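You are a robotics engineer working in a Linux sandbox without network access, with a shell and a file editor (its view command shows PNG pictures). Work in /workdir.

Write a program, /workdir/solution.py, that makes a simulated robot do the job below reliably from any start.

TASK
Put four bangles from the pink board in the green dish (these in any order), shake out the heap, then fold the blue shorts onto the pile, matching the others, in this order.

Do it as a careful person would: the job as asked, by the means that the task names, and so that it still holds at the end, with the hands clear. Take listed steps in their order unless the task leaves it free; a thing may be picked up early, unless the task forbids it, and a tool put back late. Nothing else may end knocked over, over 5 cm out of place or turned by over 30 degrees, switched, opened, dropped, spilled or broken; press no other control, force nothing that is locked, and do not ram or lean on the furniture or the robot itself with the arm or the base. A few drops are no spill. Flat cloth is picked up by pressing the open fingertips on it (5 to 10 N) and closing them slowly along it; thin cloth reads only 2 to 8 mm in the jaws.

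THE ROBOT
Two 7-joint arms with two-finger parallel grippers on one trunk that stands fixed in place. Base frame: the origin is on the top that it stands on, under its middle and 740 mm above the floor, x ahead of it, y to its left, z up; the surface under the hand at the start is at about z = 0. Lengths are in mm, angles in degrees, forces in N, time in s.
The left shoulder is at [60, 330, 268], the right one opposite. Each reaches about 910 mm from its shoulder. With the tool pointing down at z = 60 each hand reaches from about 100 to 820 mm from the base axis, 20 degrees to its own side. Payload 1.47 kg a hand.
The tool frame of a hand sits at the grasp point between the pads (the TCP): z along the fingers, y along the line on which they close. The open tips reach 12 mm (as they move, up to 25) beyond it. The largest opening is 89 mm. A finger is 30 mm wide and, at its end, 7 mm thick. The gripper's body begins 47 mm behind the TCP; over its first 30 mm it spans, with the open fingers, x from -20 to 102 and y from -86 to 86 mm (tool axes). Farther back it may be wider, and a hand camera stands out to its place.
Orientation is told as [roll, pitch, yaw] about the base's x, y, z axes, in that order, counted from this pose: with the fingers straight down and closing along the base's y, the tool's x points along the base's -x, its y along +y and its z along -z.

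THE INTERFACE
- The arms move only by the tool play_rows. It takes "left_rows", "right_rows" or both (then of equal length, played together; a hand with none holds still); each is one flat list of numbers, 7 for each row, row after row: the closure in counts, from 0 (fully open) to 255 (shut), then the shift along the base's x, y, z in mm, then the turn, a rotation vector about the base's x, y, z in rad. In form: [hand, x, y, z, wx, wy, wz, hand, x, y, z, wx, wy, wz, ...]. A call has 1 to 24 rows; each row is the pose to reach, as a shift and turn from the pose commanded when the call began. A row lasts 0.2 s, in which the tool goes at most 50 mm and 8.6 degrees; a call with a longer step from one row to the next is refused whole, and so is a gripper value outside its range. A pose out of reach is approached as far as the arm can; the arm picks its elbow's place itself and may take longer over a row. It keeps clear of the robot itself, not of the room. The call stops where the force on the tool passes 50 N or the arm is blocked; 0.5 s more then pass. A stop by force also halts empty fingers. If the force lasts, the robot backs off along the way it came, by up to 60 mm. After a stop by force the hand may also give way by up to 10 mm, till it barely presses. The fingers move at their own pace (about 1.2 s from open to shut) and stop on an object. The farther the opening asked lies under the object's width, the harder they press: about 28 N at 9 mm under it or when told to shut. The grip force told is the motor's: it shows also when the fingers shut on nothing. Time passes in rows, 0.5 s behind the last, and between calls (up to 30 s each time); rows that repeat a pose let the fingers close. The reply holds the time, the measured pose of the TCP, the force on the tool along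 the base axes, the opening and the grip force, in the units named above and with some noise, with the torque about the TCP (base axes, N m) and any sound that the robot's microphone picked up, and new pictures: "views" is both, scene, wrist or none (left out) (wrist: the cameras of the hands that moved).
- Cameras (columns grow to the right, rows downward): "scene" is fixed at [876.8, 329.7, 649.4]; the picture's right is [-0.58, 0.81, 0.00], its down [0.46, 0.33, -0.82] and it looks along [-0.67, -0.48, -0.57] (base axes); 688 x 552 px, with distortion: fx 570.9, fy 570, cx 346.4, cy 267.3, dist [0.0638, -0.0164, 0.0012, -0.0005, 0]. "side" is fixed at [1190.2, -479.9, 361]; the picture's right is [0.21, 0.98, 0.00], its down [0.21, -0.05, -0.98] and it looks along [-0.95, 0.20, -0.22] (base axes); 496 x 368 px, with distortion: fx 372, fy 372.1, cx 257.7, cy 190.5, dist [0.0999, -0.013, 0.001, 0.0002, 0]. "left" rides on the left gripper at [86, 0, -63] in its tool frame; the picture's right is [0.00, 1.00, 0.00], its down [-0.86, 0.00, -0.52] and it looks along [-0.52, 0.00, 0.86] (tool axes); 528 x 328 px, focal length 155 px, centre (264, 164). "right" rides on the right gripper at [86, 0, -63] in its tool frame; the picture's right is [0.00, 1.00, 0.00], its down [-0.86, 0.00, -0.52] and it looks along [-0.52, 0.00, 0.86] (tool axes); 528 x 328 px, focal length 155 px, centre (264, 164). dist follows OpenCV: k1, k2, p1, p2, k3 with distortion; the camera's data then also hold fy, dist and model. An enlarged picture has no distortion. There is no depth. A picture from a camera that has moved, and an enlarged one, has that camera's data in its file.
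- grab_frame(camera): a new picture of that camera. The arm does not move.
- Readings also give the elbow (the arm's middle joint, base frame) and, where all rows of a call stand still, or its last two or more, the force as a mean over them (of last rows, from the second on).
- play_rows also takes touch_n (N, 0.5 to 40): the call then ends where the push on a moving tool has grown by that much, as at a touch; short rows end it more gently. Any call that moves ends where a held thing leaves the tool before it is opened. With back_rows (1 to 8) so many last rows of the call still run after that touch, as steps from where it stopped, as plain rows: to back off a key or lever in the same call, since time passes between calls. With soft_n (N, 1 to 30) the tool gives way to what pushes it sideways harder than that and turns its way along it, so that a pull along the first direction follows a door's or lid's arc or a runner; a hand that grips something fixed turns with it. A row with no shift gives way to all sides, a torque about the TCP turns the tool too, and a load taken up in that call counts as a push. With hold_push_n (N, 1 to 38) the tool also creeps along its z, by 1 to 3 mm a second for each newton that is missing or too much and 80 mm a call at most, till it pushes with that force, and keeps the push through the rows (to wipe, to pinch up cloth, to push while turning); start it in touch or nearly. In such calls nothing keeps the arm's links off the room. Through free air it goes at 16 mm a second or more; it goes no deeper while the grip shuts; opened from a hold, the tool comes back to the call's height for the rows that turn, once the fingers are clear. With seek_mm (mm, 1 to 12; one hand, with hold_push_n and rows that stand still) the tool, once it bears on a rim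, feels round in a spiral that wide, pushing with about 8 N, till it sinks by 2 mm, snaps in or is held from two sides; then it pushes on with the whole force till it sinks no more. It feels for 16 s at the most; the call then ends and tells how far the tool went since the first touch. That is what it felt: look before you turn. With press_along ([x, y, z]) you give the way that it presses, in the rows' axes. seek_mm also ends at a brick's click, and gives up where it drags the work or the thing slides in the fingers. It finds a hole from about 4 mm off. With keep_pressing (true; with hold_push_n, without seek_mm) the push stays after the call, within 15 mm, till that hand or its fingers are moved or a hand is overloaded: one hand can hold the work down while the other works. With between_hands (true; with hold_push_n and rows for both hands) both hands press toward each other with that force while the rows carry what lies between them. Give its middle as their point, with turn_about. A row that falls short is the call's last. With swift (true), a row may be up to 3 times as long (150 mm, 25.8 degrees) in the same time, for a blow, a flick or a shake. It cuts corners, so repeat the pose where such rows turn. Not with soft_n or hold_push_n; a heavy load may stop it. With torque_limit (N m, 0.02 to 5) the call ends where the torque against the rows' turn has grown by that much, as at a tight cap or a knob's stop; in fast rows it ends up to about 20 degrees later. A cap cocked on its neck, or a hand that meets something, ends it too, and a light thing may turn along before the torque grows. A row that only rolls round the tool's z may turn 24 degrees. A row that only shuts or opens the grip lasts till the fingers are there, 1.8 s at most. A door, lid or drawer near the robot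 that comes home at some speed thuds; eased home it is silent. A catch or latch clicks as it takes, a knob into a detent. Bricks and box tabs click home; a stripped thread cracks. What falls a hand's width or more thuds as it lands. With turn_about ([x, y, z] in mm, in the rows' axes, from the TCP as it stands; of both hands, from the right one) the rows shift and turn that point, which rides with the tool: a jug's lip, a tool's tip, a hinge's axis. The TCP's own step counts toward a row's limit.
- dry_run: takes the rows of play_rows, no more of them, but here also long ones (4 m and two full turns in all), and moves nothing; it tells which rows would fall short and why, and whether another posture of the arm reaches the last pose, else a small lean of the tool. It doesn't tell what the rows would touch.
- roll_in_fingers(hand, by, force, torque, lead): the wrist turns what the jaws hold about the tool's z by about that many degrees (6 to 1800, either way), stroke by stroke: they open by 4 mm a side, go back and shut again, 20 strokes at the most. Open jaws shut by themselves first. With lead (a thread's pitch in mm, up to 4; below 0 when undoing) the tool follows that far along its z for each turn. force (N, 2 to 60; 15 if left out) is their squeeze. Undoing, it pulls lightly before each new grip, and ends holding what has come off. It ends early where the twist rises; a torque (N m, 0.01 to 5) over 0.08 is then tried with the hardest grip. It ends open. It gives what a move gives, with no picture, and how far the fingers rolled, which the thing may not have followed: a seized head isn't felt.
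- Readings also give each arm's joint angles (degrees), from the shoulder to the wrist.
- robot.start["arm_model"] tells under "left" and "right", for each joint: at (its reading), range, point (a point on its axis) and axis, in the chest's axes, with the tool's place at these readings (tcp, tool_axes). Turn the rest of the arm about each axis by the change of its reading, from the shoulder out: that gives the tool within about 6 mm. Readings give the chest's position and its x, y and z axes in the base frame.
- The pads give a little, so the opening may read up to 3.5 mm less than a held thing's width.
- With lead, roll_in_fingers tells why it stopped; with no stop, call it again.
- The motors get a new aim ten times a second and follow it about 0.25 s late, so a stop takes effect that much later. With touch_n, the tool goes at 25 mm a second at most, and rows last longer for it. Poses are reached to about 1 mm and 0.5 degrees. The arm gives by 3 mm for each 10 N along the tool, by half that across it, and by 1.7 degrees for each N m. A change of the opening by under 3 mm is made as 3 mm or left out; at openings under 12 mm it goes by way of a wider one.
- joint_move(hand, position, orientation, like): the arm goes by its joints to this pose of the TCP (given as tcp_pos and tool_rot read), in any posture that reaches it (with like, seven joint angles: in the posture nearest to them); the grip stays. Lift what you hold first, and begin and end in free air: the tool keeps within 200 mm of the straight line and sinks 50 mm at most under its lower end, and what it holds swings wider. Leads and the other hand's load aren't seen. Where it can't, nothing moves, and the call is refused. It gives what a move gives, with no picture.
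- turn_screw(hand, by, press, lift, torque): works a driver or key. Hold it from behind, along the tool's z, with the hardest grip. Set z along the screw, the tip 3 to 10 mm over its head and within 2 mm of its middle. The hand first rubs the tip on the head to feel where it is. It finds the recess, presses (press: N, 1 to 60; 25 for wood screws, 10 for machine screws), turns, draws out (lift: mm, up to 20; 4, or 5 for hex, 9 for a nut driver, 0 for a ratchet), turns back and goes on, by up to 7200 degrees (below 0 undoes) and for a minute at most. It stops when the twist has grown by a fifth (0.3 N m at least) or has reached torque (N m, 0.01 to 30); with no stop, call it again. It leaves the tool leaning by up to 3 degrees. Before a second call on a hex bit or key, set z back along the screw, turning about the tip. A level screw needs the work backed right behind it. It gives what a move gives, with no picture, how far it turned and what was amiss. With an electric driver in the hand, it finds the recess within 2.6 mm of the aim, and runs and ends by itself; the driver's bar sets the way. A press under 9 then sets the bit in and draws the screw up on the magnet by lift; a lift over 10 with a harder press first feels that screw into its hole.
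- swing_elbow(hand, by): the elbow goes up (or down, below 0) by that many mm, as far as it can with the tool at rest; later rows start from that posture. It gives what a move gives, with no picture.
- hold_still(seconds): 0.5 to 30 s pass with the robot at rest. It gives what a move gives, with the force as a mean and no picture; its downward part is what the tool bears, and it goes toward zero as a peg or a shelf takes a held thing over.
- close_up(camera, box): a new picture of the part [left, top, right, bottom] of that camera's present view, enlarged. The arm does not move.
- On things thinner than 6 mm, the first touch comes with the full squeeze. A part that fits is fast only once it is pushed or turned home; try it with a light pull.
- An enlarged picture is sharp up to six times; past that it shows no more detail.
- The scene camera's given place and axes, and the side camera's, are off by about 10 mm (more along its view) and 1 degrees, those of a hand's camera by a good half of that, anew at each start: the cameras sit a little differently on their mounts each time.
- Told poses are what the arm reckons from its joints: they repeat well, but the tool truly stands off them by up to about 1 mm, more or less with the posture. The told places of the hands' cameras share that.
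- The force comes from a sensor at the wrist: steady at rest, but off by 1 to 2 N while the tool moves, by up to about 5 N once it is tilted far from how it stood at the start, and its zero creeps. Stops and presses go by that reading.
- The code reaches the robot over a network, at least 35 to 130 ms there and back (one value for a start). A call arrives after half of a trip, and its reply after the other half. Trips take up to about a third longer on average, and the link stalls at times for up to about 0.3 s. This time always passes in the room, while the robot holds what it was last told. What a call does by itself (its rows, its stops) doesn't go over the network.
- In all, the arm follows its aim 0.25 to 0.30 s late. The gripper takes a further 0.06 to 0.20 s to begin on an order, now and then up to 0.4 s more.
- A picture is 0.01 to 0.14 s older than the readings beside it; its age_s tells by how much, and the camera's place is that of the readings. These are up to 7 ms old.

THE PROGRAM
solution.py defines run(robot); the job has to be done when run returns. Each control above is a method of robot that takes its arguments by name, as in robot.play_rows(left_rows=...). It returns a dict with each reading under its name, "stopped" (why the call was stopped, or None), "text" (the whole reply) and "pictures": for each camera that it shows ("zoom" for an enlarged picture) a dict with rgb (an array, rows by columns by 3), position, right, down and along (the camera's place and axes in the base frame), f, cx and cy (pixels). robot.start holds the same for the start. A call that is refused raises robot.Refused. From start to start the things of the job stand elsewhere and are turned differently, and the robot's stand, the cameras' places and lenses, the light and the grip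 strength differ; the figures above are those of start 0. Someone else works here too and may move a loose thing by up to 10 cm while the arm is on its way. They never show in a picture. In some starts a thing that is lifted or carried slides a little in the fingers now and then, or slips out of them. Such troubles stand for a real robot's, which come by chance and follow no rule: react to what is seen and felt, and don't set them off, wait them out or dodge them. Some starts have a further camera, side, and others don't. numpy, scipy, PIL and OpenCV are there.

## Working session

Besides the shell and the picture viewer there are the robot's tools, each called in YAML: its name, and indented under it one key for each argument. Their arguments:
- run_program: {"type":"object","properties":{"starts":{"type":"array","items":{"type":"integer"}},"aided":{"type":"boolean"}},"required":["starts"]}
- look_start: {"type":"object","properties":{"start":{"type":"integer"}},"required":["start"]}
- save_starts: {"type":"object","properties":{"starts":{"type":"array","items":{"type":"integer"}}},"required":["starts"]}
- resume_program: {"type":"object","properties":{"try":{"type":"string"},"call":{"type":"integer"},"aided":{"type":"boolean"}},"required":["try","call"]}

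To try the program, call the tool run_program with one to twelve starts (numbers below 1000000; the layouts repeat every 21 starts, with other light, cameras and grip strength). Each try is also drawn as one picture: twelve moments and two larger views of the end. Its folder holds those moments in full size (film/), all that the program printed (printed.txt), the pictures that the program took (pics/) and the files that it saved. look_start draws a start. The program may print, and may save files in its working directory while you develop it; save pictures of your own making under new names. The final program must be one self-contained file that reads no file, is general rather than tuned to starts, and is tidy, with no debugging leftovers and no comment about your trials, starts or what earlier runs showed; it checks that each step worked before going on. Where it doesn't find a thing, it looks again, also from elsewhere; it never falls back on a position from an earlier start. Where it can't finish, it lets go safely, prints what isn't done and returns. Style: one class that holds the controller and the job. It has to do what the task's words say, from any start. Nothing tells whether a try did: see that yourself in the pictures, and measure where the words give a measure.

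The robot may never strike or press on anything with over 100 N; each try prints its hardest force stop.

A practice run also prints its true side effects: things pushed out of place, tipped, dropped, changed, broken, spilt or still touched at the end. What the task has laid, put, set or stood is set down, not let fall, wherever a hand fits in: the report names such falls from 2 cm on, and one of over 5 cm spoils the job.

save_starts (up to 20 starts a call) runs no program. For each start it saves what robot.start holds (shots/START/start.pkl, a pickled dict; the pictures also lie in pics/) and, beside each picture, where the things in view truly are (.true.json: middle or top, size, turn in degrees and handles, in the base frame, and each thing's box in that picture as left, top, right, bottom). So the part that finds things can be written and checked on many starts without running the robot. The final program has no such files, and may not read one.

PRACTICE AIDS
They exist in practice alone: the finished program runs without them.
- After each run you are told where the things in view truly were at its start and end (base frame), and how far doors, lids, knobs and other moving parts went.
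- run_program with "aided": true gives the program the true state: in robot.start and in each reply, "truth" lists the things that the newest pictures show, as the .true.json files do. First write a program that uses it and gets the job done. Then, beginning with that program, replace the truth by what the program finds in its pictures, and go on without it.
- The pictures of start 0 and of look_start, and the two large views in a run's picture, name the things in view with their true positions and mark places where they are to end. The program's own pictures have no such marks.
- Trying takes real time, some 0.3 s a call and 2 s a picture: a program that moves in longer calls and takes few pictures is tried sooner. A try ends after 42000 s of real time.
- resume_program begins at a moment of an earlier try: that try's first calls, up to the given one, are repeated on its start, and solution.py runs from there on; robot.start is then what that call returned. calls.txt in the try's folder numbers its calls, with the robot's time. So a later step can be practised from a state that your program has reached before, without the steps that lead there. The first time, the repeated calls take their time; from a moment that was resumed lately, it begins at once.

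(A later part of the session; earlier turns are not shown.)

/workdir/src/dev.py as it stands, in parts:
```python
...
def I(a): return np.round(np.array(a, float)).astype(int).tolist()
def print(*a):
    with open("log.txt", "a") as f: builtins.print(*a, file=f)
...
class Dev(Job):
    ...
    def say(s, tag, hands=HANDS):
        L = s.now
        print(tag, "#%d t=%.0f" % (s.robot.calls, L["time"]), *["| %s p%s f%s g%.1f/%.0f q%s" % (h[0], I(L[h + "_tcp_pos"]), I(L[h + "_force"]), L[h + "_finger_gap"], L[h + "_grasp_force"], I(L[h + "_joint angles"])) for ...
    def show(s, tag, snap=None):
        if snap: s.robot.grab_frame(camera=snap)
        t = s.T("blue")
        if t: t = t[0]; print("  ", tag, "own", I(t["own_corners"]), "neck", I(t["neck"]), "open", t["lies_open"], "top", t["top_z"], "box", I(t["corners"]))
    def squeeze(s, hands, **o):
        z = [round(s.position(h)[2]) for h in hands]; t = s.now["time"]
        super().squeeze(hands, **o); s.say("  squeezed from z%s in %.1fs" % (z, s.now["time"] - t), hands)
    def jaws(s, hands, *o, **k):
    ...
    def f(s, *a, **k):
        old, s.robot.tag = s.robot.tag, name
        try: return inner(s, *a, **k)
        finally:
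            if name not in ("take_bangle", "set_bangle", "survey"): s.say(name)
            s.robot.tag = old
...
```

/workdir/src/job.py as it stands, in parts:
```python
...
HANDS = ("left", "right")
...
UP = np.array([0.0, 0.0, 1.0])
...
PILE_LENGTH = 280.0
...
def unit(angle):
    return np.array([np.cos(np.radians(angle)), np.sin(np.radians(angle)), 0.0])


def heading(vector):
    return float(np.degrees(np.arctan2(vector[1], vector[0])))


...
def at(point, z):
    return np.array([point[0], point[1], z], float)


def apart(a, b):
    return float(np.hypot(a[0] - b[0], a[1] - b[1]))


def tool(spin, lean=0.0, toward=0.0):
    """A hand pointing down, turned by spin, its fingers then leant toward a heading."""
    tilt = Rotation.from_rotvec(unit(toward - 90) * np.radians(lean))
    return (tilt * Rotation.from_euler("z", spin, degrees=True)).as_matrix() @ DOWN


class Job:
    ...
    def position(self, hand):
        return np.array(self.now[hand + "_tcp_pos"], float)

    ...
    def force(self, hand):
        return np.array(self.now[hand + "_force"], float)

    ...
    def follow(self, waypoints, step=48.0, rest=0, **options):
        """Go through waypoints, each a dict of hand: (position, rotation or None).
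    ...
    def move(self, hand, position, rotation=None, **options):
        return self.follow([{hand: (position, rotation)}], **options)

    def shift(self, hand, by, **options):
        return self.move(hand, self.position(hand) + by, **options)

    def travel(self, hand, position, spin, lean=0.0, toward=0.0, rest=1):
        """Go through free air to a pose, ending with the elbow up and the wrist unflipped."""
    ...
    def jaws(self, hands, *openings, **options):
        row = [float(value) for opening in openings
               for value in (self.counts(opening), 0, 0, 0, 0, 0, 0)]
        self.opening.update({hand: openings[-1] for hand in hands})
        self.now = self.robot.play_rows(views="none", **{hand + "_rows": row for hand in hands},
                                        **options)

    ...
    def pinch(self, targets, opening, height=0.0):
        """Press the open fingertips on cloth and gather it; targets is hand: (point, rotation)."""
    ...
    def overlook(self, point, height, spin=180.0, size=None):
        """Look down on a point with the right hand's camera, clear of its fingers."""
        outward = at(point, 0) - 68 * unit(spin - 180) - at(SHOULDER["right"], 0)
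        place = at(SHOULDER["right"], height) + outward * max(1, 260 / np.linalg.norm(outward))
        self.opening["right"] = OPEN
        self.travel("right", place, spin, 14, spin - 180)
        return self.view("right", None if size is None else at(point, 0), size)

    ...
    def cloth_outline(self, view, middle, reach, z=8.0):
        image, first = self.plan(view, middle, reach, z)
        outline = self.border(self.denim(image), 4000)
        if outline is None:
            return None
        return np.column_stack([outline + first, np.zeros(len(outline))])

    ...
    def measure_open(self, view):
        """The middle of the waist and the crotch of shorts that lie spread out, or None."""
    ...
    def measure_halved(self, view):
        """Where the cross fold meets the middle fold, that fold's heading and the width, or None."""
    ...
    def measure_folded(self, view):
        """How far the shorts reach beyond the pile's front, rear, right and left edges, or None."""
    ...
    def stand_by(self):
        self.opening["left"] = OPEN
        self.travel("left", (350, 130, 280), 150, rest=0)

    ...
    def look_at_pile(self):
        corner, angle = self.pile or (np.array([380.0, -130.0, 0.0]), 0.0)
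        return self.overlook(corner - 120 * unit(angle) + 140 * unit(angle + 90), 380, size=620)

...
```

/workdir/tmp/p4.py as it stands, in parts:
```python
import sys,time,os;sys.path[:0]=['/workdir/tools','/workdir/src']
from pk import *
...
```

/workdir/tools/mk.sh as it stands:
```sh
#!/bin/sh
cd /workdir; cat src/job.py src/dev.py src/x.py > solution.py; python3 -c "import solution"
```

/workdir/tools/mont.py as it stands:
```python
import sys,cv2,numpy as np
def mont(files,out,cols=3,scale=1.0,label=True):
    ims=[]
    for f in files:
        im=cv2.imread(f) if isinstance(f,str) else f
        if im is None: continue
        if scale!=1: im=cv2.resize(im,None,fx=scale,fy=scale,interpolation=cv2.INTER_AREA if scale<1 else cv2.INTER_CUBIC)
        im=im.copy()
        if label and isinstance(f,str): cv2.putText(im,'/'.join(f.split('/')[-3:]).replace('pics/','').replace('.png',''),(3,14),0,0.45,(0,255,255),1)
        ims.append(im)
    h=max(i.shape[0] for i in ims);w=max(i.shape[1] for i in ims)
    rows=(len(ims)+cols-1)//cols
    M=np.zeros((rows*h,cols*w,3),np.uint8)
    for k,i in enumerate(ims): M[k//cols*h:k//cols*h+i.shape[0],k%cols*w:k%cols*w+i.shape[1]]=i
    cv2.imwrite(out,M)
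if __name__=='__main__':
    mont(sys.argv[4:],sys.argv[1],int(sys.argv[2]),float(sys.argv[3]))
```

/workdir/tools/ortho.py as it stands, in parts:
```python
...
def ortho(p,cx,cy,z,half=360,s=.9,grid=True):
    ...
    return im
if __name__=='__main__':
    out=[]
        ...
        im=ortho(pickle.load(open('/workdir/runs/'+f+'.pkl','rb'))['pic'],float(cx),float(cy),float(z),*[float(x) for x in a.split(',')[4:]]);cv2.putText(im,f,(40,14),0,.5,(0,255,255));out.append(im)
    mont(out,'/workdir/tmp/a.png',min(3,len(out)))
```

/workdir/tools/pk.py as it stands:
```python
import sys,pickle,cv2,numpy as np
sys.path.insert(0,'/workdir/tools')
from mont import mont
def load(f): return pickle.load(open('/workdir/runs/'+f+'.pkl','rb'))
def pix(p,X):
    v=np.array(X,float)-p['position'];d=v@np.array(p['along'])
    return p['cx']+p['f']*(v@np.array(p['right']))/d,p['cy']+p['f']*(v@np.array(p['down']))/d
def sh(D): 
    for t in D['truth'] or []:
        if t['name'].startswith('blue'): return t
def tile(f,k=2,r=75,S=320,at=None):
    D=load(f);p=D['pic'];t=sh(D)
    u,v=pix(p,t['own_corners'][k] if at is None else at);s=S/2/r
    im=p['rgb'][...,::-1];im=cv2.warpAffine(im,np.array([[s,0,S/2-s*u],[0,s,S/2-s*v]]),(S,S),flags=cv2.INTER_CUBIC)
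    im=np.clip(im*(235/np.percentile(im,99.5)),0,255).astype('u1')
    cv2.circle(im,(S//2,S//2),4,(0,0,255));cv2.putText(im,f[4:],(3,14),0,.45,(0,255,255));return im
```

```bash
cd /workdir; cat > tools/lg.py <<'E'
import sys,re
# usage: lg.py run pattern start...
run,pat=sys.argv[1:3]
import glob
starts=sys.argv[3:] or sorted((d.split('start')[1] for d in glob.glob(f'/workdir/runs/{run}_start*')),key=int)
for s in starts:
    print('==',s)
    for l in open(f'/workdir/runs/{run}_start{s}/log.txt'):
        if re.search(pat,l): print(re.sub(r'np\.float64|\.0\b','',l.rstrip()).replace(', ',',')[:200])
E
python3 tools/lg.py 024 'corners|squeezed|W2|^stretch|  lay |  open |halved |folded|  end|Error|with a' 1 3 4 5 6 7 9 | cut -c1-130
```

```text
== 1
  corners [(2.06,[-6,-1],2),(2.03,[223,-155],147),(0.44,[274,0],-152)]
  corners [(2.23,[-8,0],0),(1.31,[138,66],-140),(0.86,[146,-153],152)]
  squeezed from z[27] in 25.1s #108 t=152 | r p[142,-653,29] f[-1,-1,7] g6.3/9 q[-80,0,4,157,0,22,-76]
  W2 [329,-325,285] true [354,-328,294]
  squeezed from z[298] in 3.1s #121 t=174 | l p[331,-337,298] f[0,0,0] g1.9/28 q[37,25,33,99,140,22,-158]
stretch_and_shake #126 t=183 | l p[419,-280,530] f[0,-3,-2] g1.9/28 q[39,25,20,57,22,59,-40] | r p[420,-625,531] f[-1,3,-1] g3.7/2
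  lay -4 130
  open [[204,-341,0],[485,-384,0]]
  squeezed from z[18] in 3.1s #139 t=217 | l p[248,-349,29] f[1,0,7] g10.7/26 q[67,64,15,52,-14,65,71]
  squeezed from z[17] in 3.9s #144 t=228 | r p[492,-386,28] f[0,-1,7] g10.7/19 q[-123,-34,117,133,49,41,-34]
  halved ([493,-444,0],[0,243])
   halved own [[637,-424,6],[633,-243,-72],[214,-268,17],[214,-304,4]] neck [209,-424,26] open 0.4 top 63 box [[637,-424,6],[611,-
  squeezed from z[17,24] in 4.2s #159 t=261 | l p[496,-229,28] f[1,-1,7] g10.4/28 q[49,64,7,51,-7,65,-36] | r p[494,-419,32] f[-1,
  folded [14,23,29,-67] pile [370,-78,38] 0.5
   end own [[228,-92,27],[189,141,50],[100,77,75],[66,26,48]] neck [104,-82,71] open 0.28 top 98 box [[376,-79,60],[367,171,60],[9
== 3
  corners [(2.07,[-6,-4],20),(1.92,[261,-78],166),(1.42,[260,4],-166)]
  corners [(2.17,[-6,-4],21),(2.04,[111,104],-123),(0.86,[113,-186],78)]
  squeezed from z[26] in 24.9s #118 t=163 | r p[33,-709,29] f[0,-1,7] g6.8/10 q[-85,7,-9,148,3,25,-117]
  W2 [383,-322,304] true [367,-324,290]
  squeezed from z[316] in 9.1s #132 t=192 | l p[380,-334,316] f[1,0,0] g2.9/27 q[10,44,65,93,78,18,-124]
stretch_and_shake #135 t=198 | l p[420,-281,530] f[1,-3,-2] g2.9/27 q[33,26,30,58,16,57,-38] | r p[420,-602,531] f[-1,2,-1] g4/27 
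  lay -4 220
  open None
    raise RuntimeError("the shorts do not lie open")
RuntimeError: the shorts do not lie open
== 4
  corners [(2.08,[-3,-3],1),(2.05,[220,-173],138),(1.01,[56,-196],65)]
  corners [(2.15,[-3,-5],0),(1.62,[147,55],-144),(0.9,[40,-233],61)]
  squeezed from z[27] in 3.3s #113 t=139 | r p[25,-605,29] f[2,-1,7] g3.8/28 q[-95,-10,-3,168,-1,21,-96]
  W2 [379,-324,305] true [378,-333,293]
  squeezed from z[317] in 2.9s #126 t=160 | l p[377,-335,318] f[0,0,0] g2.1/28 q[18,37,53,93,90,24,-127]
stretch_and_shake #128 t=165 | l p[420,-282,528] f[0,-3,-2] g2.1/28 q[37,26,24,56,19,59,-39] | r p[421,-590,530] f[0,3,-2] g3.5/28
  lay -4 130
  open None
    raise RuntimeError("the shorts do not lie open")
RuntimeError: the shorts do not lie open
== 5
  corners [(2.06,[-7,2],-17),(1.06,[2,-199],56),(0.66,[143,-182],127)]
  corners [(2.25,[-6,3],-16),(1.48,[90,-205],132),(1.47,[159,13],-160)]
  squeezed from z[25] in 24.6s #99 t=147 | r p[101,-701,28] f[2,0,8] g6.2/11 q[-83,6,-1,149,1,24,-68]
  W2 [443,-373,259] true [400,-333,303]
  W2 [302,-347,311] true [301,-343,308]
  squeezed from z[323] in 8.6s #123 t=188 | l p[306,-358,322] f[0,0,0] g2.3/28 q[22,75,96,102,30,-52,-101]
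stretch_and_shake #127 t=195 | l p[420,-282,530] f[0,-4,-1] g2.3/28 q[36,26,25,57,18,58,-39] | r p[420,-613,530] f[0,3,-2] g4.3/28
  lay 0 300
  open None
    raise RuntimeError("the shorts do not lie open")
RuntimeError: the shorts do not lie open
== 6
  corners [(2.01,[-6,-1],20),(1.71,[261,-78],173),(0.83,[118,-161],87)]
  corners [(2.13,[-7,-3],22),(1.45,[111,108],-123),(0.85,[113,-193],81)]
  squeezed from z[26] in 8.6s #100 t=133 | r p[-14,-699,29] f[0,0,7] g5.9/28 q[-91,6,-10,149,3,24,-126]
  W2 [339,-312,314] true [384,-334,296]
  squeezed from z[326] in 2.4s #113 t=156 | l p[339,-323,326] f[1,0,-1] g0/20 q[7,78,103,105,49,-33,-124]
  W2 [341,-323,309] true [384,-335,296]
  squeezed from z[320] in 2.4s #127 t=173 | l p[341,-335,320] f[1,0,-1] g2/28 q[12,88,111,99,53,-40,-140]
stretch_and_shake #131 t=180 | l p[419,-283,529] f[1,-6,-2] g2/28 q[33,26,30,57,15,57,-38] | r p[421,-611,531] f[0,7,-2] g4.9/28 q
  lay -4 220
  open None
    raise RuntimeError("the shorts do not lie open")
RuntimeError: the shorts do not lie open
== 7
  corners [(2.16,[-4,3],-19),(0.85,[-4,-200],50),(0.03,[256,-98],-170)]
  corners [(2.35,[-6,1],-19),(1.03,[159,5],-162),(0.9,[88,-206],131)]
  squeezed from z[26] in 24.7s #106 t=145 | r p[95,-692,28] f[0,0,8] g7.6/8 q[-85,5,0,152,0,23,-66]
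  W2 [458,-291,309] true [366,-309,288]
  W2 [274,-390,243] true [302,-342,286]
  W2 [326,-314,281] true [329,-310,290]
  squeezed from z[293] in 25.0s #142 t=210 | l p[326,-326,292] f[0,0,1] g5.2/4 q[12,92,108,108,38,-45,-127]
stretch_and_shake #147 t=219 | l p[420,-281,529] f[0,-3,-2] g5.2/2 q[33,27,31,56,14,58,-38] | r p[420,-625,530] f[0,2,-2] g3.6/28 
  lay -4 130
  open [[186,-332,0],[468,-357,0]]
  squeezed from z[19] in 25.7s #163 t=274 | l p[229,-335,30] f[1,1,7] g8.4/10 q[67,58,15,64,-15,60,78]
  squeezed from z[17] in 7.8s #168 t=290 | r p[474,-359,28] f[0,-2,7] g4.8/27 q[-115,-32,114,137,49,39,-33]
  halved ([492,-447,0],[-2,269])
   halved own [[648,-361,-30],[631,-203,-70],[216,-271,28],[216,-290,3]] neck [208,-423,25] open 0.41 top 49 box [[655,-356,-19],[
  squeezed from z[18,21] in 3.8s #183 t=320 | l p[501,-207,29] f[-1,-2,8] g6.4/19 q[45,59,9,60,-9,60,-38] | r p[494,-423,32] f[-2,
  folded [12,20,28,-44] pile [374,-90,38] -1.1
   end own [[147,37,45],[212,185,56],[104,76,69],[75,12,45]] neck [109,-90,63] open 0.31 top 86 box [[386,-79,64],[381,178,49],[10
== 9
  corners [(2.1,[-7,0],3),(1.35,[220,-147],135),(0.52,[69,-191],73)]
  corners [(2.24,[-7,1],4),(1.98,[135,71],-139),(0.73,[147,-149],153)]
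  squeezed from z[26] in 24.9s #102 t=148 | r p[98,-688,29] f[1,-1,7] g7.3/15 q[-80,4,-4,152,0,24,-88]
  W2 [377,-328,298] true [374,-331,291]
  squeezed from z[310] in 3.2s #115 t=170 | l p[376,-340,310] f[0,0,0] g3.5/28 q[21,36,48,92,93,26,-129]
stretch_and_shake #118 t=176 | l p[419,-282,529] f[0,-5,-2] g3.5/28 q[38,25,22,57,21,58,-40] | r p[420,-599,531] f[0,5,-2] g4.4/28
  lay -4 220
  open None
    raise RuntimeError("the shorts do not lie open")
RuntimeError: the shorts do not lie open
```

```bash
cd /workdir; cat > tools/top.py <<'E'
import sys,glob;sys.path[:0]=['/workdir/tools','/workdir/src']
from pk import *
from ortho import ortho
from scipy.spatial.transform import Rotation
def fixed(D):
    p=dict(D['pic']);m=D['mount'][D['cam']];A=np.array([p[k] for k in('right','down','along')]).T
    p['position']=np.array(p['position'])+A@m[:3];A=A@Rotation.from_rotvec(np.radians(m[3:])).as_matrix()
    p['right'],p['down'],p['along']=A.T;return p
if __name__=='__main__':
    # top.py cols half scale  run_start:tag:index:cx,cy,z ...
    cols,half,s=int(sys.argv[1]),float(sys.argv[2]),float(sys.argv[3]);out=[]
    for a in sys.argv[4:]:
        r,tag,k,c=a.split(':');run,starts=r.split('_')
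        for st in starts.split(','):
            fs=[f for f in sorted(glob.glob(f'/workdir/runs/{run}_start{st}/*_{tag}.pkl'),key=lambda f:int(f.split('/')[-1].split('_')[0]))]
            Ds=[D for D in (pickle.load(open(f,'rb')) for f in fs) if D['cam']=='right']
            try: D=Ds[int(k)]
            except IndexError: continue
            im=ortho(fixed(D),*map(float,c.split(',')),half,s);cv2.putText(im,f'{run}_{st} {tag}{k}',(40,14),0,.5,(0,255,255));out.append(im)
    mont(out,'/workdir/tmp/a.png',cols)
E
python3 tools/top.py 4 340 .65 024_1,3,4,5,6,7,9:fold_shorts:0:400,-380,5 024_1,7:fold_shorts:2:400,-330,10 024_1,7:fold_shorts:-1:250,40,55
```

```text
(no output)
```

View /workdir/tmp/a.png

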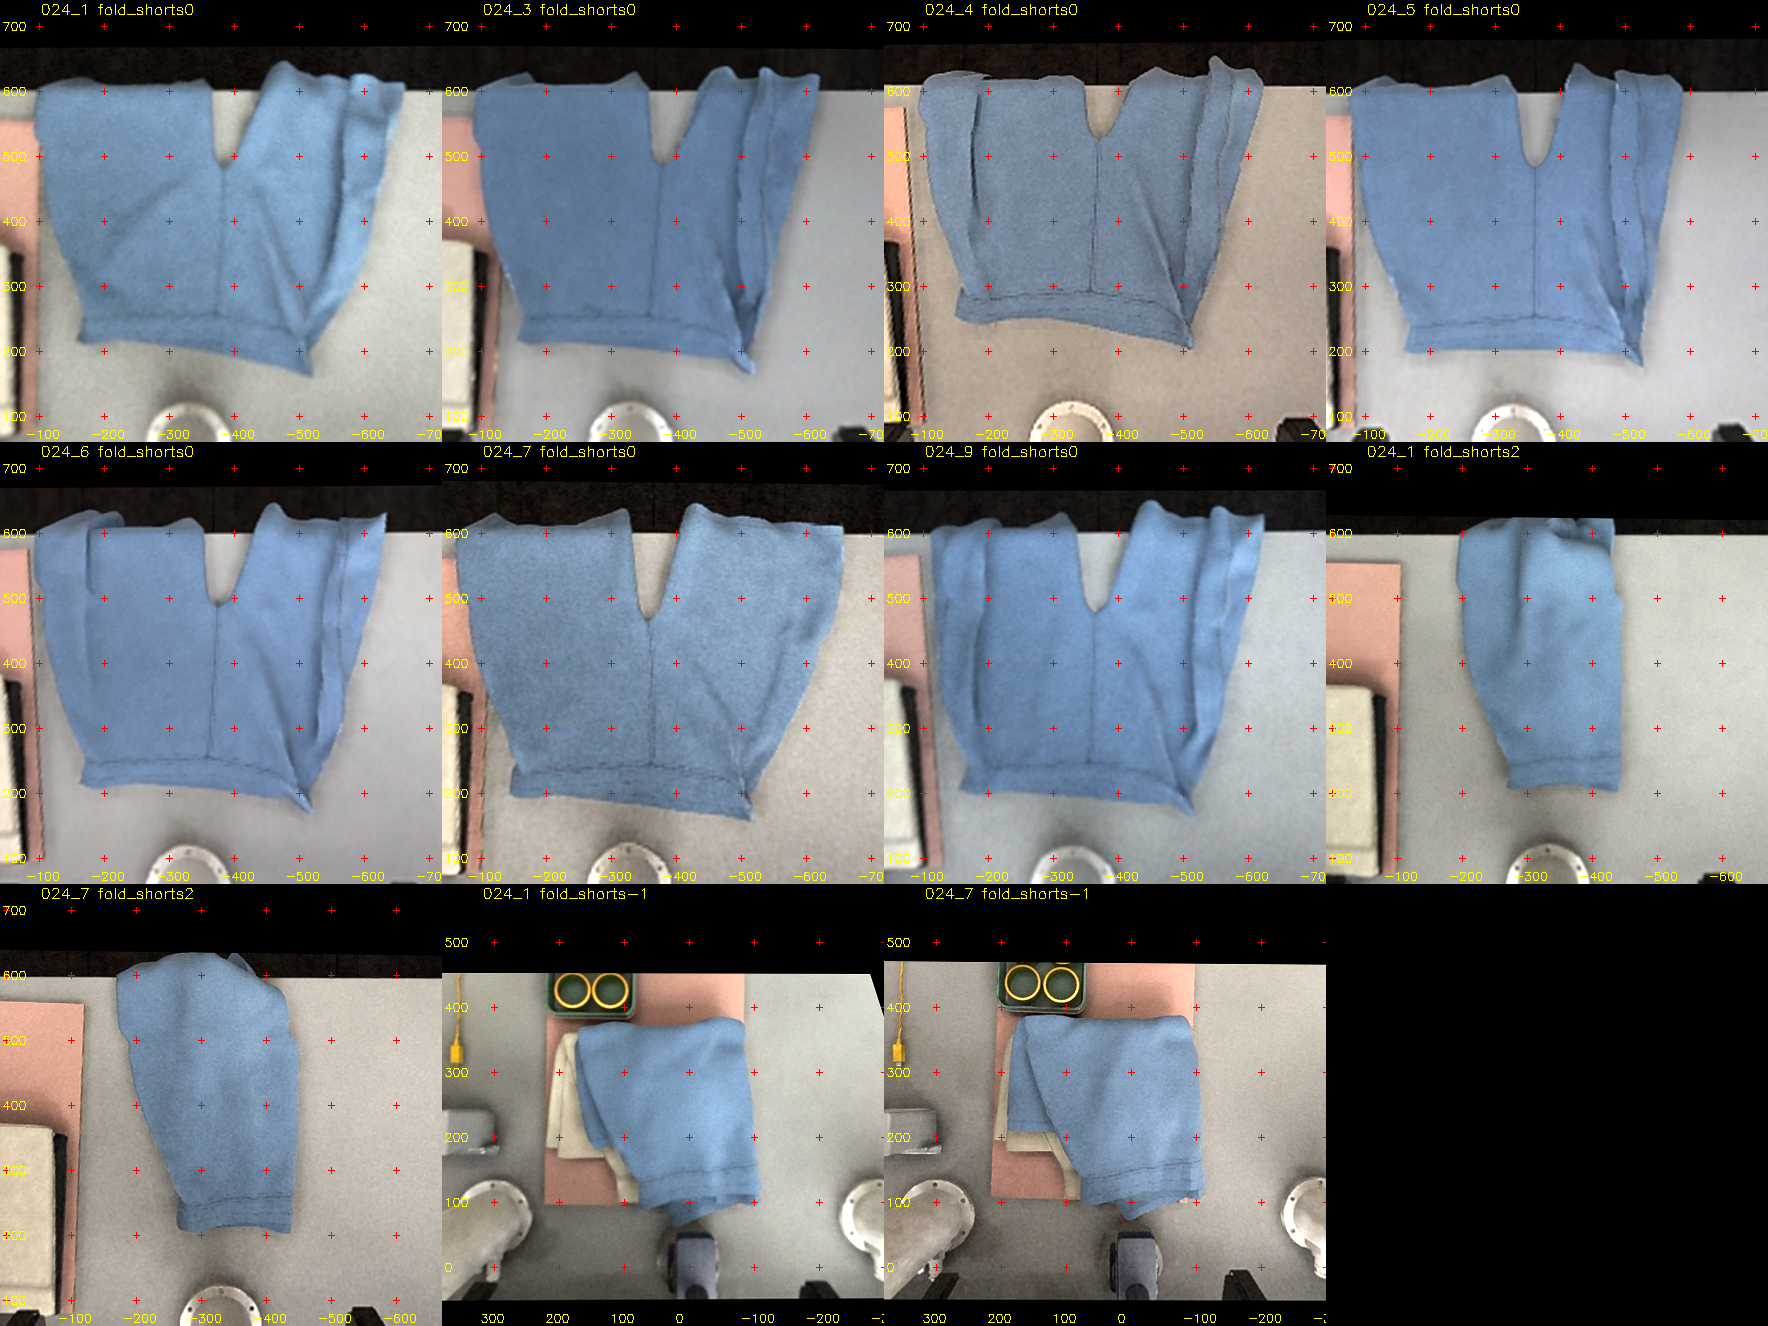

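```bash
cd /workdir; grep -h "pinched\|^hung\|stretched\|^lay" runs/023_start{1,2,12}/log.txt | cut -c1-175 | grep -v "^pinched.*| l" ; python3 - <<'E'
import sys,glob;sys.path[:0]=['/workdir/tools']
from top import *
out=[]
for s in (1,2,6,12):
    D=load(f'023_start{s}/flat');W=sh(D)['own_corners'][3];im=ortho(D['pic'],W[0]+40,W[1]+10,8,90,2,False);cv2.putText(im,f'023_{s}',(4,14),0,.5,(0,255,255));out.append(im)
for s in (4,6,7,9):
    f=sorted(glob.glob(f'runs/024_start{s}/*_fold_shorts.pkl'))[0];D=pickle.load(open(f,'rb'));W=sh(D)['own_corners'][3];im=ortho(fixed(D),W[0]+40,W[1]+10,8,90,2,False);cv2.putText(im,f'024_{s}',(4,14),0,.5,(0,255,255));out.append(im)
for s in (1,7):
    f=sorted(glob.glob(f'runs/024_start{s}/pics/*scene.png'))[-1];im=cv2.imread(f);D=pickle.load(open(sorted(glob.glob(f'runs/024_start{s}/*_fold_shorts.pkl'))[-1],'rb'))
    u,v=pix(D['pic'],[230,60,60]);im=cv2.warpAffine(im,np.array([[1.6,0,180-1.6*u],[0,1.6,180-1.6*v]]),(360,360),flags=cv2.INTER_CUBIC);out.append(im)
    f=sorted(glob.glob(f'runs/024_start{s}/*_fold_shorts.pkl'))[-2];D=pickle.load(open(f,'rb'));out.append(ortho(fixed(D),170,10,55,130,360/260,False))
mont(out,'tmp/a.png',4)
E
```

```text
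pinched (touch 28) t=88.7 | r p[144, -656, 29] f[0.8, -0.1, 8.0] g7.0/9 q[11, -42, -95, 151, -65, 48, -31]
hung t=96.5 | r p[351, -420, 655] f[-0.1, 0.4, -3.4] g5.2/3 q[-7, -19, -9, 64, 4, 114, 55]
stretched t=113.1 | l p[419, -281, 529] f[0.5, -3.1, -2.3] g3.0/28 q[71, 27, -33, 55, 51, 67, -50] | r p[420, -621, 531] f[-0.4, 2.8, -1.3] g3.7/28 q[4, -24, -32, 97, -13, 73,
lay t=118.2 | l p[659, -239, 500] f[-0.4, -3.5, -2.4] g3.0/28 q[59, 45, -36, 46, 52, 34, -51] | r p[615, -573, 499] f[0.3, 3.4, -1.4] g3.7/28 q[10, 3, -36, 84, 6, 59, -47]
lay t=120.1 | l p[674, -240, 300] f[-0.3, -4.3, -2.2] g3.0/28 q[58, 48, -20, 64, 79, 12, -87] | r p[627, -575, 301] f[0.7, 4.2, -1.0] g3.7/28 q[9, 6, -34, 114, 12, 27, -52]
lay t=122.4 | l p[454, -206, 132] f[0.3, -3.8, -1.6] g3.0/28 q[64, 29, -9, 106, 92, 12, -108] | r p[405, -546, 130] f[1.9, 3.5, -0.9] g3.7/28 q[7, -11, -41, 147, -4, 33, -62]
lay t=124.5 | l p[228, -176, 45] f[0.9, -1.6, -0.4] g3.0/28 q[86, 24, -11, 124, 139, 9, -150] | r p[180, -514, 40] f[1.2, 1.5, 0.9] g3.7/28 q[-28, -31, -43, 177, -39, 34, -67]
pinched (touch 17) t=163.9 | r p[545, -433, 29] f[-1.8, -0.7, 7.5] g6.3/9 q[-7, 23, -4, 123, 3, 34, 0]
pinched (touch 26) t=90.3 | r p[148, -764, 29] f[0.2, 0.3, 7.0] g7.6/8 q[30, -50, -107, 129, -64, 55, -41]
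hung t=96.3 | r p[350, -421, 655] f[-0.2, 0.0, -3.1] g5.6/4 q[-4, -19, -11, 64, 2, 113, 56]
stretched t=114.8 | l p[420, -281, 529] f[0.2, -3.1, -1.4] g2.3/25 q[55, 24, -6, 56, 37, 62, -46] | r p[420, -633, 531] f[-0.4, 2.3, -1.2] g3.6/24 q[9, -24, -37, 95, -15, 74, 
lay t=119.4 | l p[658, -234, 498] f[-0.8, -4.0, -1.4] g2.3/25 q[51, 40, -16, 51, 33, 28, -46] | r p[612, -578, 499] f[0.7, 4.0, -1.4] g3.6/25 q[17, 4, -44, 84, 7, 59, -48]
lay t=121.0 | l p[674, -234, 302] f[-0.8, -5.1, -1.1] g2.3/25 q[41, 45, 8, 70, 50, 1, -76] | r p[626, -581, 301] f[1.0, 5.4, -1.1] g3.6/25 q[16, 7, -41, 113, 14, 28, -55]
lay t=123.4 | l p[454, -201, 132] f[0.0, -4.8, -0.6] g2.3/25 q[27, 32, 35, 110, 66, -5, -97] | r p[403, -553, 130] f[2.4, 4.8, -1.1] g3.6/25 q[12, -12, -48, 146, -6, 33, -62]
lay t=125.4 | l p[232, -170, 85] f[0.7, -5.2, -0.4] g2.3/25 q[12, 44, 73, 137, 59, -36, -94] | r p[180, -520, 41] f[2.0, 4.6, 0.9] g3.6/25 q[-24, -32, -48, 175, -42, 35, -66]
pinched (touch 18) t=149.2 | r p[513, -425, 30] f[0.0, 0.4, 9.1] g6.5/20 q[-7, 18, -5, 130, 3, 31, 0]
pinched (touch 26) t=94.9 | r p[149, -739, 29] f[0.1, 0.6, 6.9] g6.5/12 q[29, -40, -109, 136, -57, 46, -17]
hung t=101.4 | r p[350, -420, 655] f[0.1, 0.1, -2.9] g4.9/28 q[-3, -19, -12, 64, 2, 114, 56]
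stretched t=117.4 | l p[418, -282, 527] f[0.9, -7.4, -2.3] g3.4/28 q[61, 25, -15, 55, 40, 64, -46] | r p[421, -617, 530] f[-0.9, 8.0, -0.6] g5.3/28 q[10, -25, -35, 97, -16, 74
lay t=122.0 | l p[657, -243, 499] f[-0.7, -5.5, -2.7] g3.4/28 q[55, 43, -25, 46, 42, 31, -47] | r p[614, -571, 501] f[1.0, 6.4, -0.4] g4.9/28 q[16, 3, -42, 84, 6, 59, -46]
lay t=123.8 | l p[674, -244, 303] f[-1.0, -6.5, -2.0] g3.4/28 q[47, 47, -2, 65, 62, 5, -82] | r p[628, -572, 301] f[0.9, 8.1, 0.1] g4.9/28 q[14, 6, -39, 114, 12, 27, -52]
lay t=126.0 | l p[455, -209, 132] f[0.0, -6.5, -2.0] g3.4/27 q[43, 30, 18, 106, 81, 1, -106] | r p[404, -546, 129] f[2.9, 7.8, -0.2] g4.9/28 q[12, -12, -46, 147, -6, 33, -60]
lay t=128.0 | l p[230, -180, 86] f[0.5, -6.5, -2.1] g3.4/28 q[70, 19, 6, 122, 136, 1, -150] | r p[182, -511, 40] f[1.8, 7.8, 1.8] g4.9/28 q[-25, -33, -46, 177, -42, 35, -64]
pinched (touch 17) t=161.6 | r p[544, -428, 28] f[-0.7, 0.5, 6.2] g5.3/5 q[-5, 23, -6, 123, 4, 34, 0]
```

View /workdir/tmp/a.png

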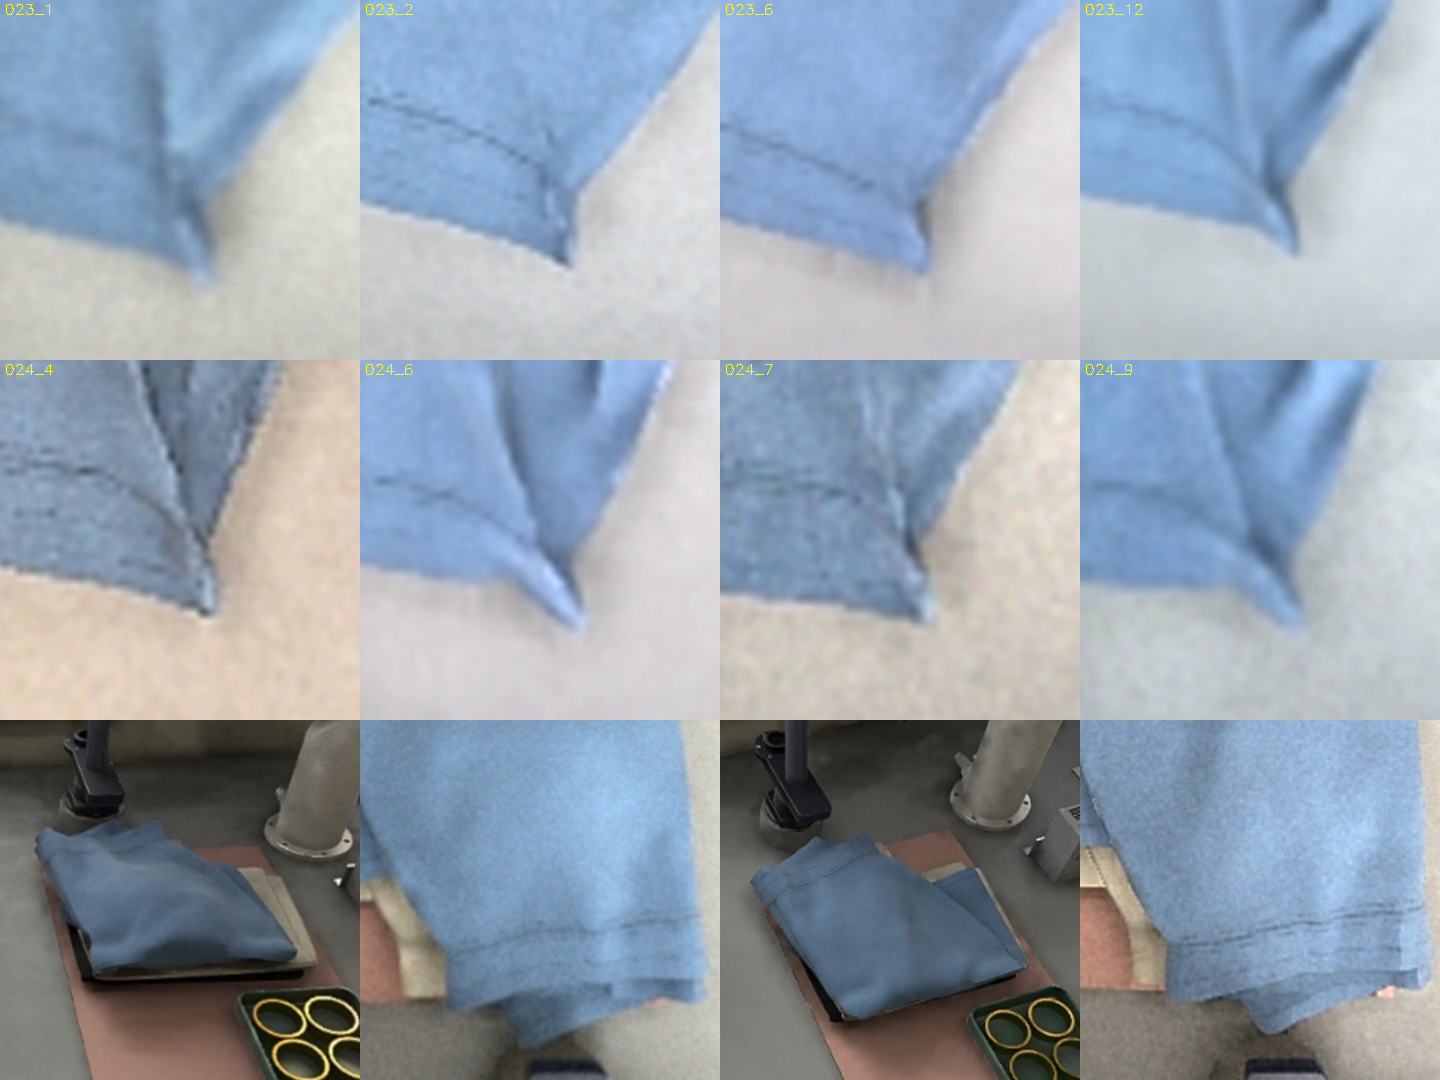

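```bash
cd /workdir
grep -n "^lay_open\|^stretch\|^store_b\|^hang\|^take_free" runs/024_start7/log.txt | cut -c1-60; sed -n '148,156p' runs/024_start7/calls.txt | cut -c1-100
cat > src/x.py <<'E'

class Exp(Dev):
    def restore(s, mount, white, pile, dish):
        s.mount["right"] = np.array(mount); s.white = {k: np.array(v) for k, v in white.items()}
        s.pile = (np.array(pile[0]), pile[1]); s.dish = (np.array(dish[0]), dish[1])
    def squeeze(s, hands, **o):
        z = [round(s.position(h)[2]) for h in hands]
        Job.jaws(s, hands, 5.0, 0.0, **o); s.say("  squeezed from z%s" % z, hands)
    def snap(s, *cams):
        for c in cams: s.robot.grab_frame(camera=c)
    def true_fold(s, view, level=375, lean=40, gap=50.0):
        outline = s.cloth_outline(view, (380, -380), 450)
        waist, crotch = s.measure_open(view); angle = heading(crotch - waist)
        u, n = unit(angle), unit(angle + 90)
        along, across = (outline - waist) @ u, (outline - waist) @ n
        def edges(a):
            c = across[np.abs(along - a) < 4]; return c.min(), c.max()
        r0, l0 = edges(35); r1, l1 = edges(level); print("  edges", I([r0, l0, r1, l1]), "angle", round(angle))
        a0 = waist + 35 * u + (r0 + 28) * n; b0 = waist + level * u + (r1 + 22) * n
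        a1 = waist + 35 * u + (l0 - 28) * n; b1 = waist + level * u + (l1 - 22) * n
        s.opening.update(left=gap, right=gap)
        RL = tool(85, lean, -95); RR = tool(90 + angle - 15)
        s.travel("right", at(b0, 120), 90 + angle - 15)
        s.pinch({"right": (b0, RR)}, gap)
        s.follow([{"left": ((300, -200, 150), RL)}, {"left": (at(a0 + [20, 20, 0], 90), RL)}, {"left": (at(a0, 52), RL)}], rest=1); s.say("over")
        s.move("left", at(a0, 4), RL, step=10, touch_n=4)
        s.squeeze(["left"], hold_push_n=7, press_along=[0, 0, -1]); s.snap("scene", "left")
        way = []
        for t in np.linspace(0, 1, 9)[1:]:
            f = (1 - np.cos(np.pi * t)) / 2 * .6 + .4 * t; h = np.sin(np.pi * t)
            way.append({"left": (at(a0 + (a1 - a0) * f, 38 + h * .36 * apart(a0, a1)), tool(85, lean + (65 - lean) * min(1, 2 * t), -95)),
                        "right": (at(b0 + (b1 - b0) * f, 38 + h * .38 * apart(b0, b1)), tool(90 + angle - 15 + 30 * t, 50 * t, angle - 90))})
        s.follow(way[:4], step=30); s.say("top"); s.show("top", "scene")
        s.follow(way[4:], step=25, rest=1); s.show("down", "scene")
        s.jaws(HANDS, 40.0)
        s.follow([{h: (s.position(h) + d, None) for h in HANDS} for d in ([0, 45, 35], [0, 70, 150])], step=30)
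        s.stand_by()
    def fold_onto_pile(s, fold, angle, width):
        inset = 25.0
        rotation = tool(90 + angle)
        spots = {"left": fold + (width - inset) * unit(angle + 90), "right": fold + inset * unit(angle + 90)}
        s.opening.update(left=85.0, right=85.0)
        s.follow([{hand: (at(spot, 200), rotation) for hand, spot in spots.items()}])
        s.pinch({hand: (spot, rotation) for hand, spot in spots.items()}, 85.0)
        span = s.span()
        def line(point, z, turned, lean):
            leant = tool(90 + turned, lean, 180 + turned)
            return {"left": (at(point + span * unit(turned + 90), z), leant), "right": (at(point, z), leant)}
        s.follow([line(spots["right"] - 20 * unit(angle), 150, angle, 0), line(spots["right"] + [-90, 60, 0], 355, angle, 0)], step=35)
        for k in range(6):
            s.say("span %d" % s.span())
            if s.force("right")[1] - s.force("left")[1] > 4: break
            s.shift("left", 6 * unit(angle + 90))
        span = s.span(); s.show("hung", "scene"); s.snap("side")
        corner, angle = s.pile
        front = corner + (inset + 8) * unit(angle + 90)
        rear = front - PILE_LENGTH * unit(angle)
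        s.follow([line(rear + 140 * unit(angle), 360, angle, 25)], step=35)
        s.follow([line(rear + 27 * unit(angle), 340, angle, 50)], step=20, rest=5); s.show("rear", "scene")
        s.follow([line(rear + 27 * unit(angle), 295, angle, 50), line(front - 70 * unit(angle), 105, angle, 55), line(front - 2 * unit(angle), 70, angle, 55)], step=25, rest=1)
        s.jaws(HANDS, 36.0)
        s.follow([{hand: (s.position(hand) + d * unit(angle) + z * UP, None) for hand in HANDS} for d, z in ((55, 25), (60, 140))], step=20)
        s.travel("left", (330, 330, 380), 60, rest=0)
    def run(s):
        print(__import__("os").getcwd())
        s.restore(*STATE); s.robot.tag = "x"
        s.true_fold(s.overlook((380, -380), 440))
        halved = s.measure_halved(s.overlook((390, -250), 400, size=640)); s.snap("scene")
        if halved is None: return
        s.fold_onto_pile(*halved)
        s.measure_folded(s.look_at_pile())
E
cat > tools/state.py <<'E'
import sys,glob,pickle,numpy as np
D=pickle.load(open(sorted(glob.glob(f'/workdir/runs/{sys.argv[1]}/*_fold_shorts.pkl')+glob.glob(f'/workdir/runs/{sys.argv[1]}/*_x.pkl'))[0],'rb'))
import json
d=[t for f in glob.glob(f'/workdir/shots/{int(sys.argv[1].split("start")[1])%21}/pics/*.true.json') for t in json.load(open(f))['things'] if t['name']=='green dish'][0]
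print('STATE =',(D['mount']['right'].round(2).tolist(),{k:v.round(3).tolist() for k,v in D['white'].items()},(D['pile'][0].round(1).tolist(),round(float(D['pile'][1]),1)),(d['centre'],d['yaw']-90)))
E
python3 tools/state.py 024_start7 | tee -a src/x.py; tools/mk.sh
```

```text
17:store_bangles #91 t=105 | l p[330, 330, 380] f[0, 0, 0] g
27:hang #107 t=148 | l p[330, 330, 380] f[0, 0, 0] g88.8/0 q
36:take_free_corner #142 t=210 | l p[326, -326, 292] f[0, 0,
37:stretch_and_shake #147 t=219 | l p[420, -281, 529] f[0, -
41:lay_open #153 t=235 | l p[350, 130, 280] f[0, 0, 0] g88.8
148 221.0 s play_rows
149 226.7 s play_rows
150 228.4 s play_rows
151 230.2 s play_rows
152 233.5 s joint_move
153 234.9 s play_rows
154 237.2 s play_rows
155 237.2 s grab_frame
156 239.6 s play_rows
STATE = ([6.79, -8.05, -2.38, -0.33, -0.29, 0.42], {'right': [1.0490000247955322, 1.0069999694824219, 0.9440000057220459], 'left': [1.0140000581741333, 1.0149999856948853, 0.972000002861023]}, ([373.8, -89.6, 38.0], -1.1), ([480.0, 144.0, 19.0], -2.0))
```

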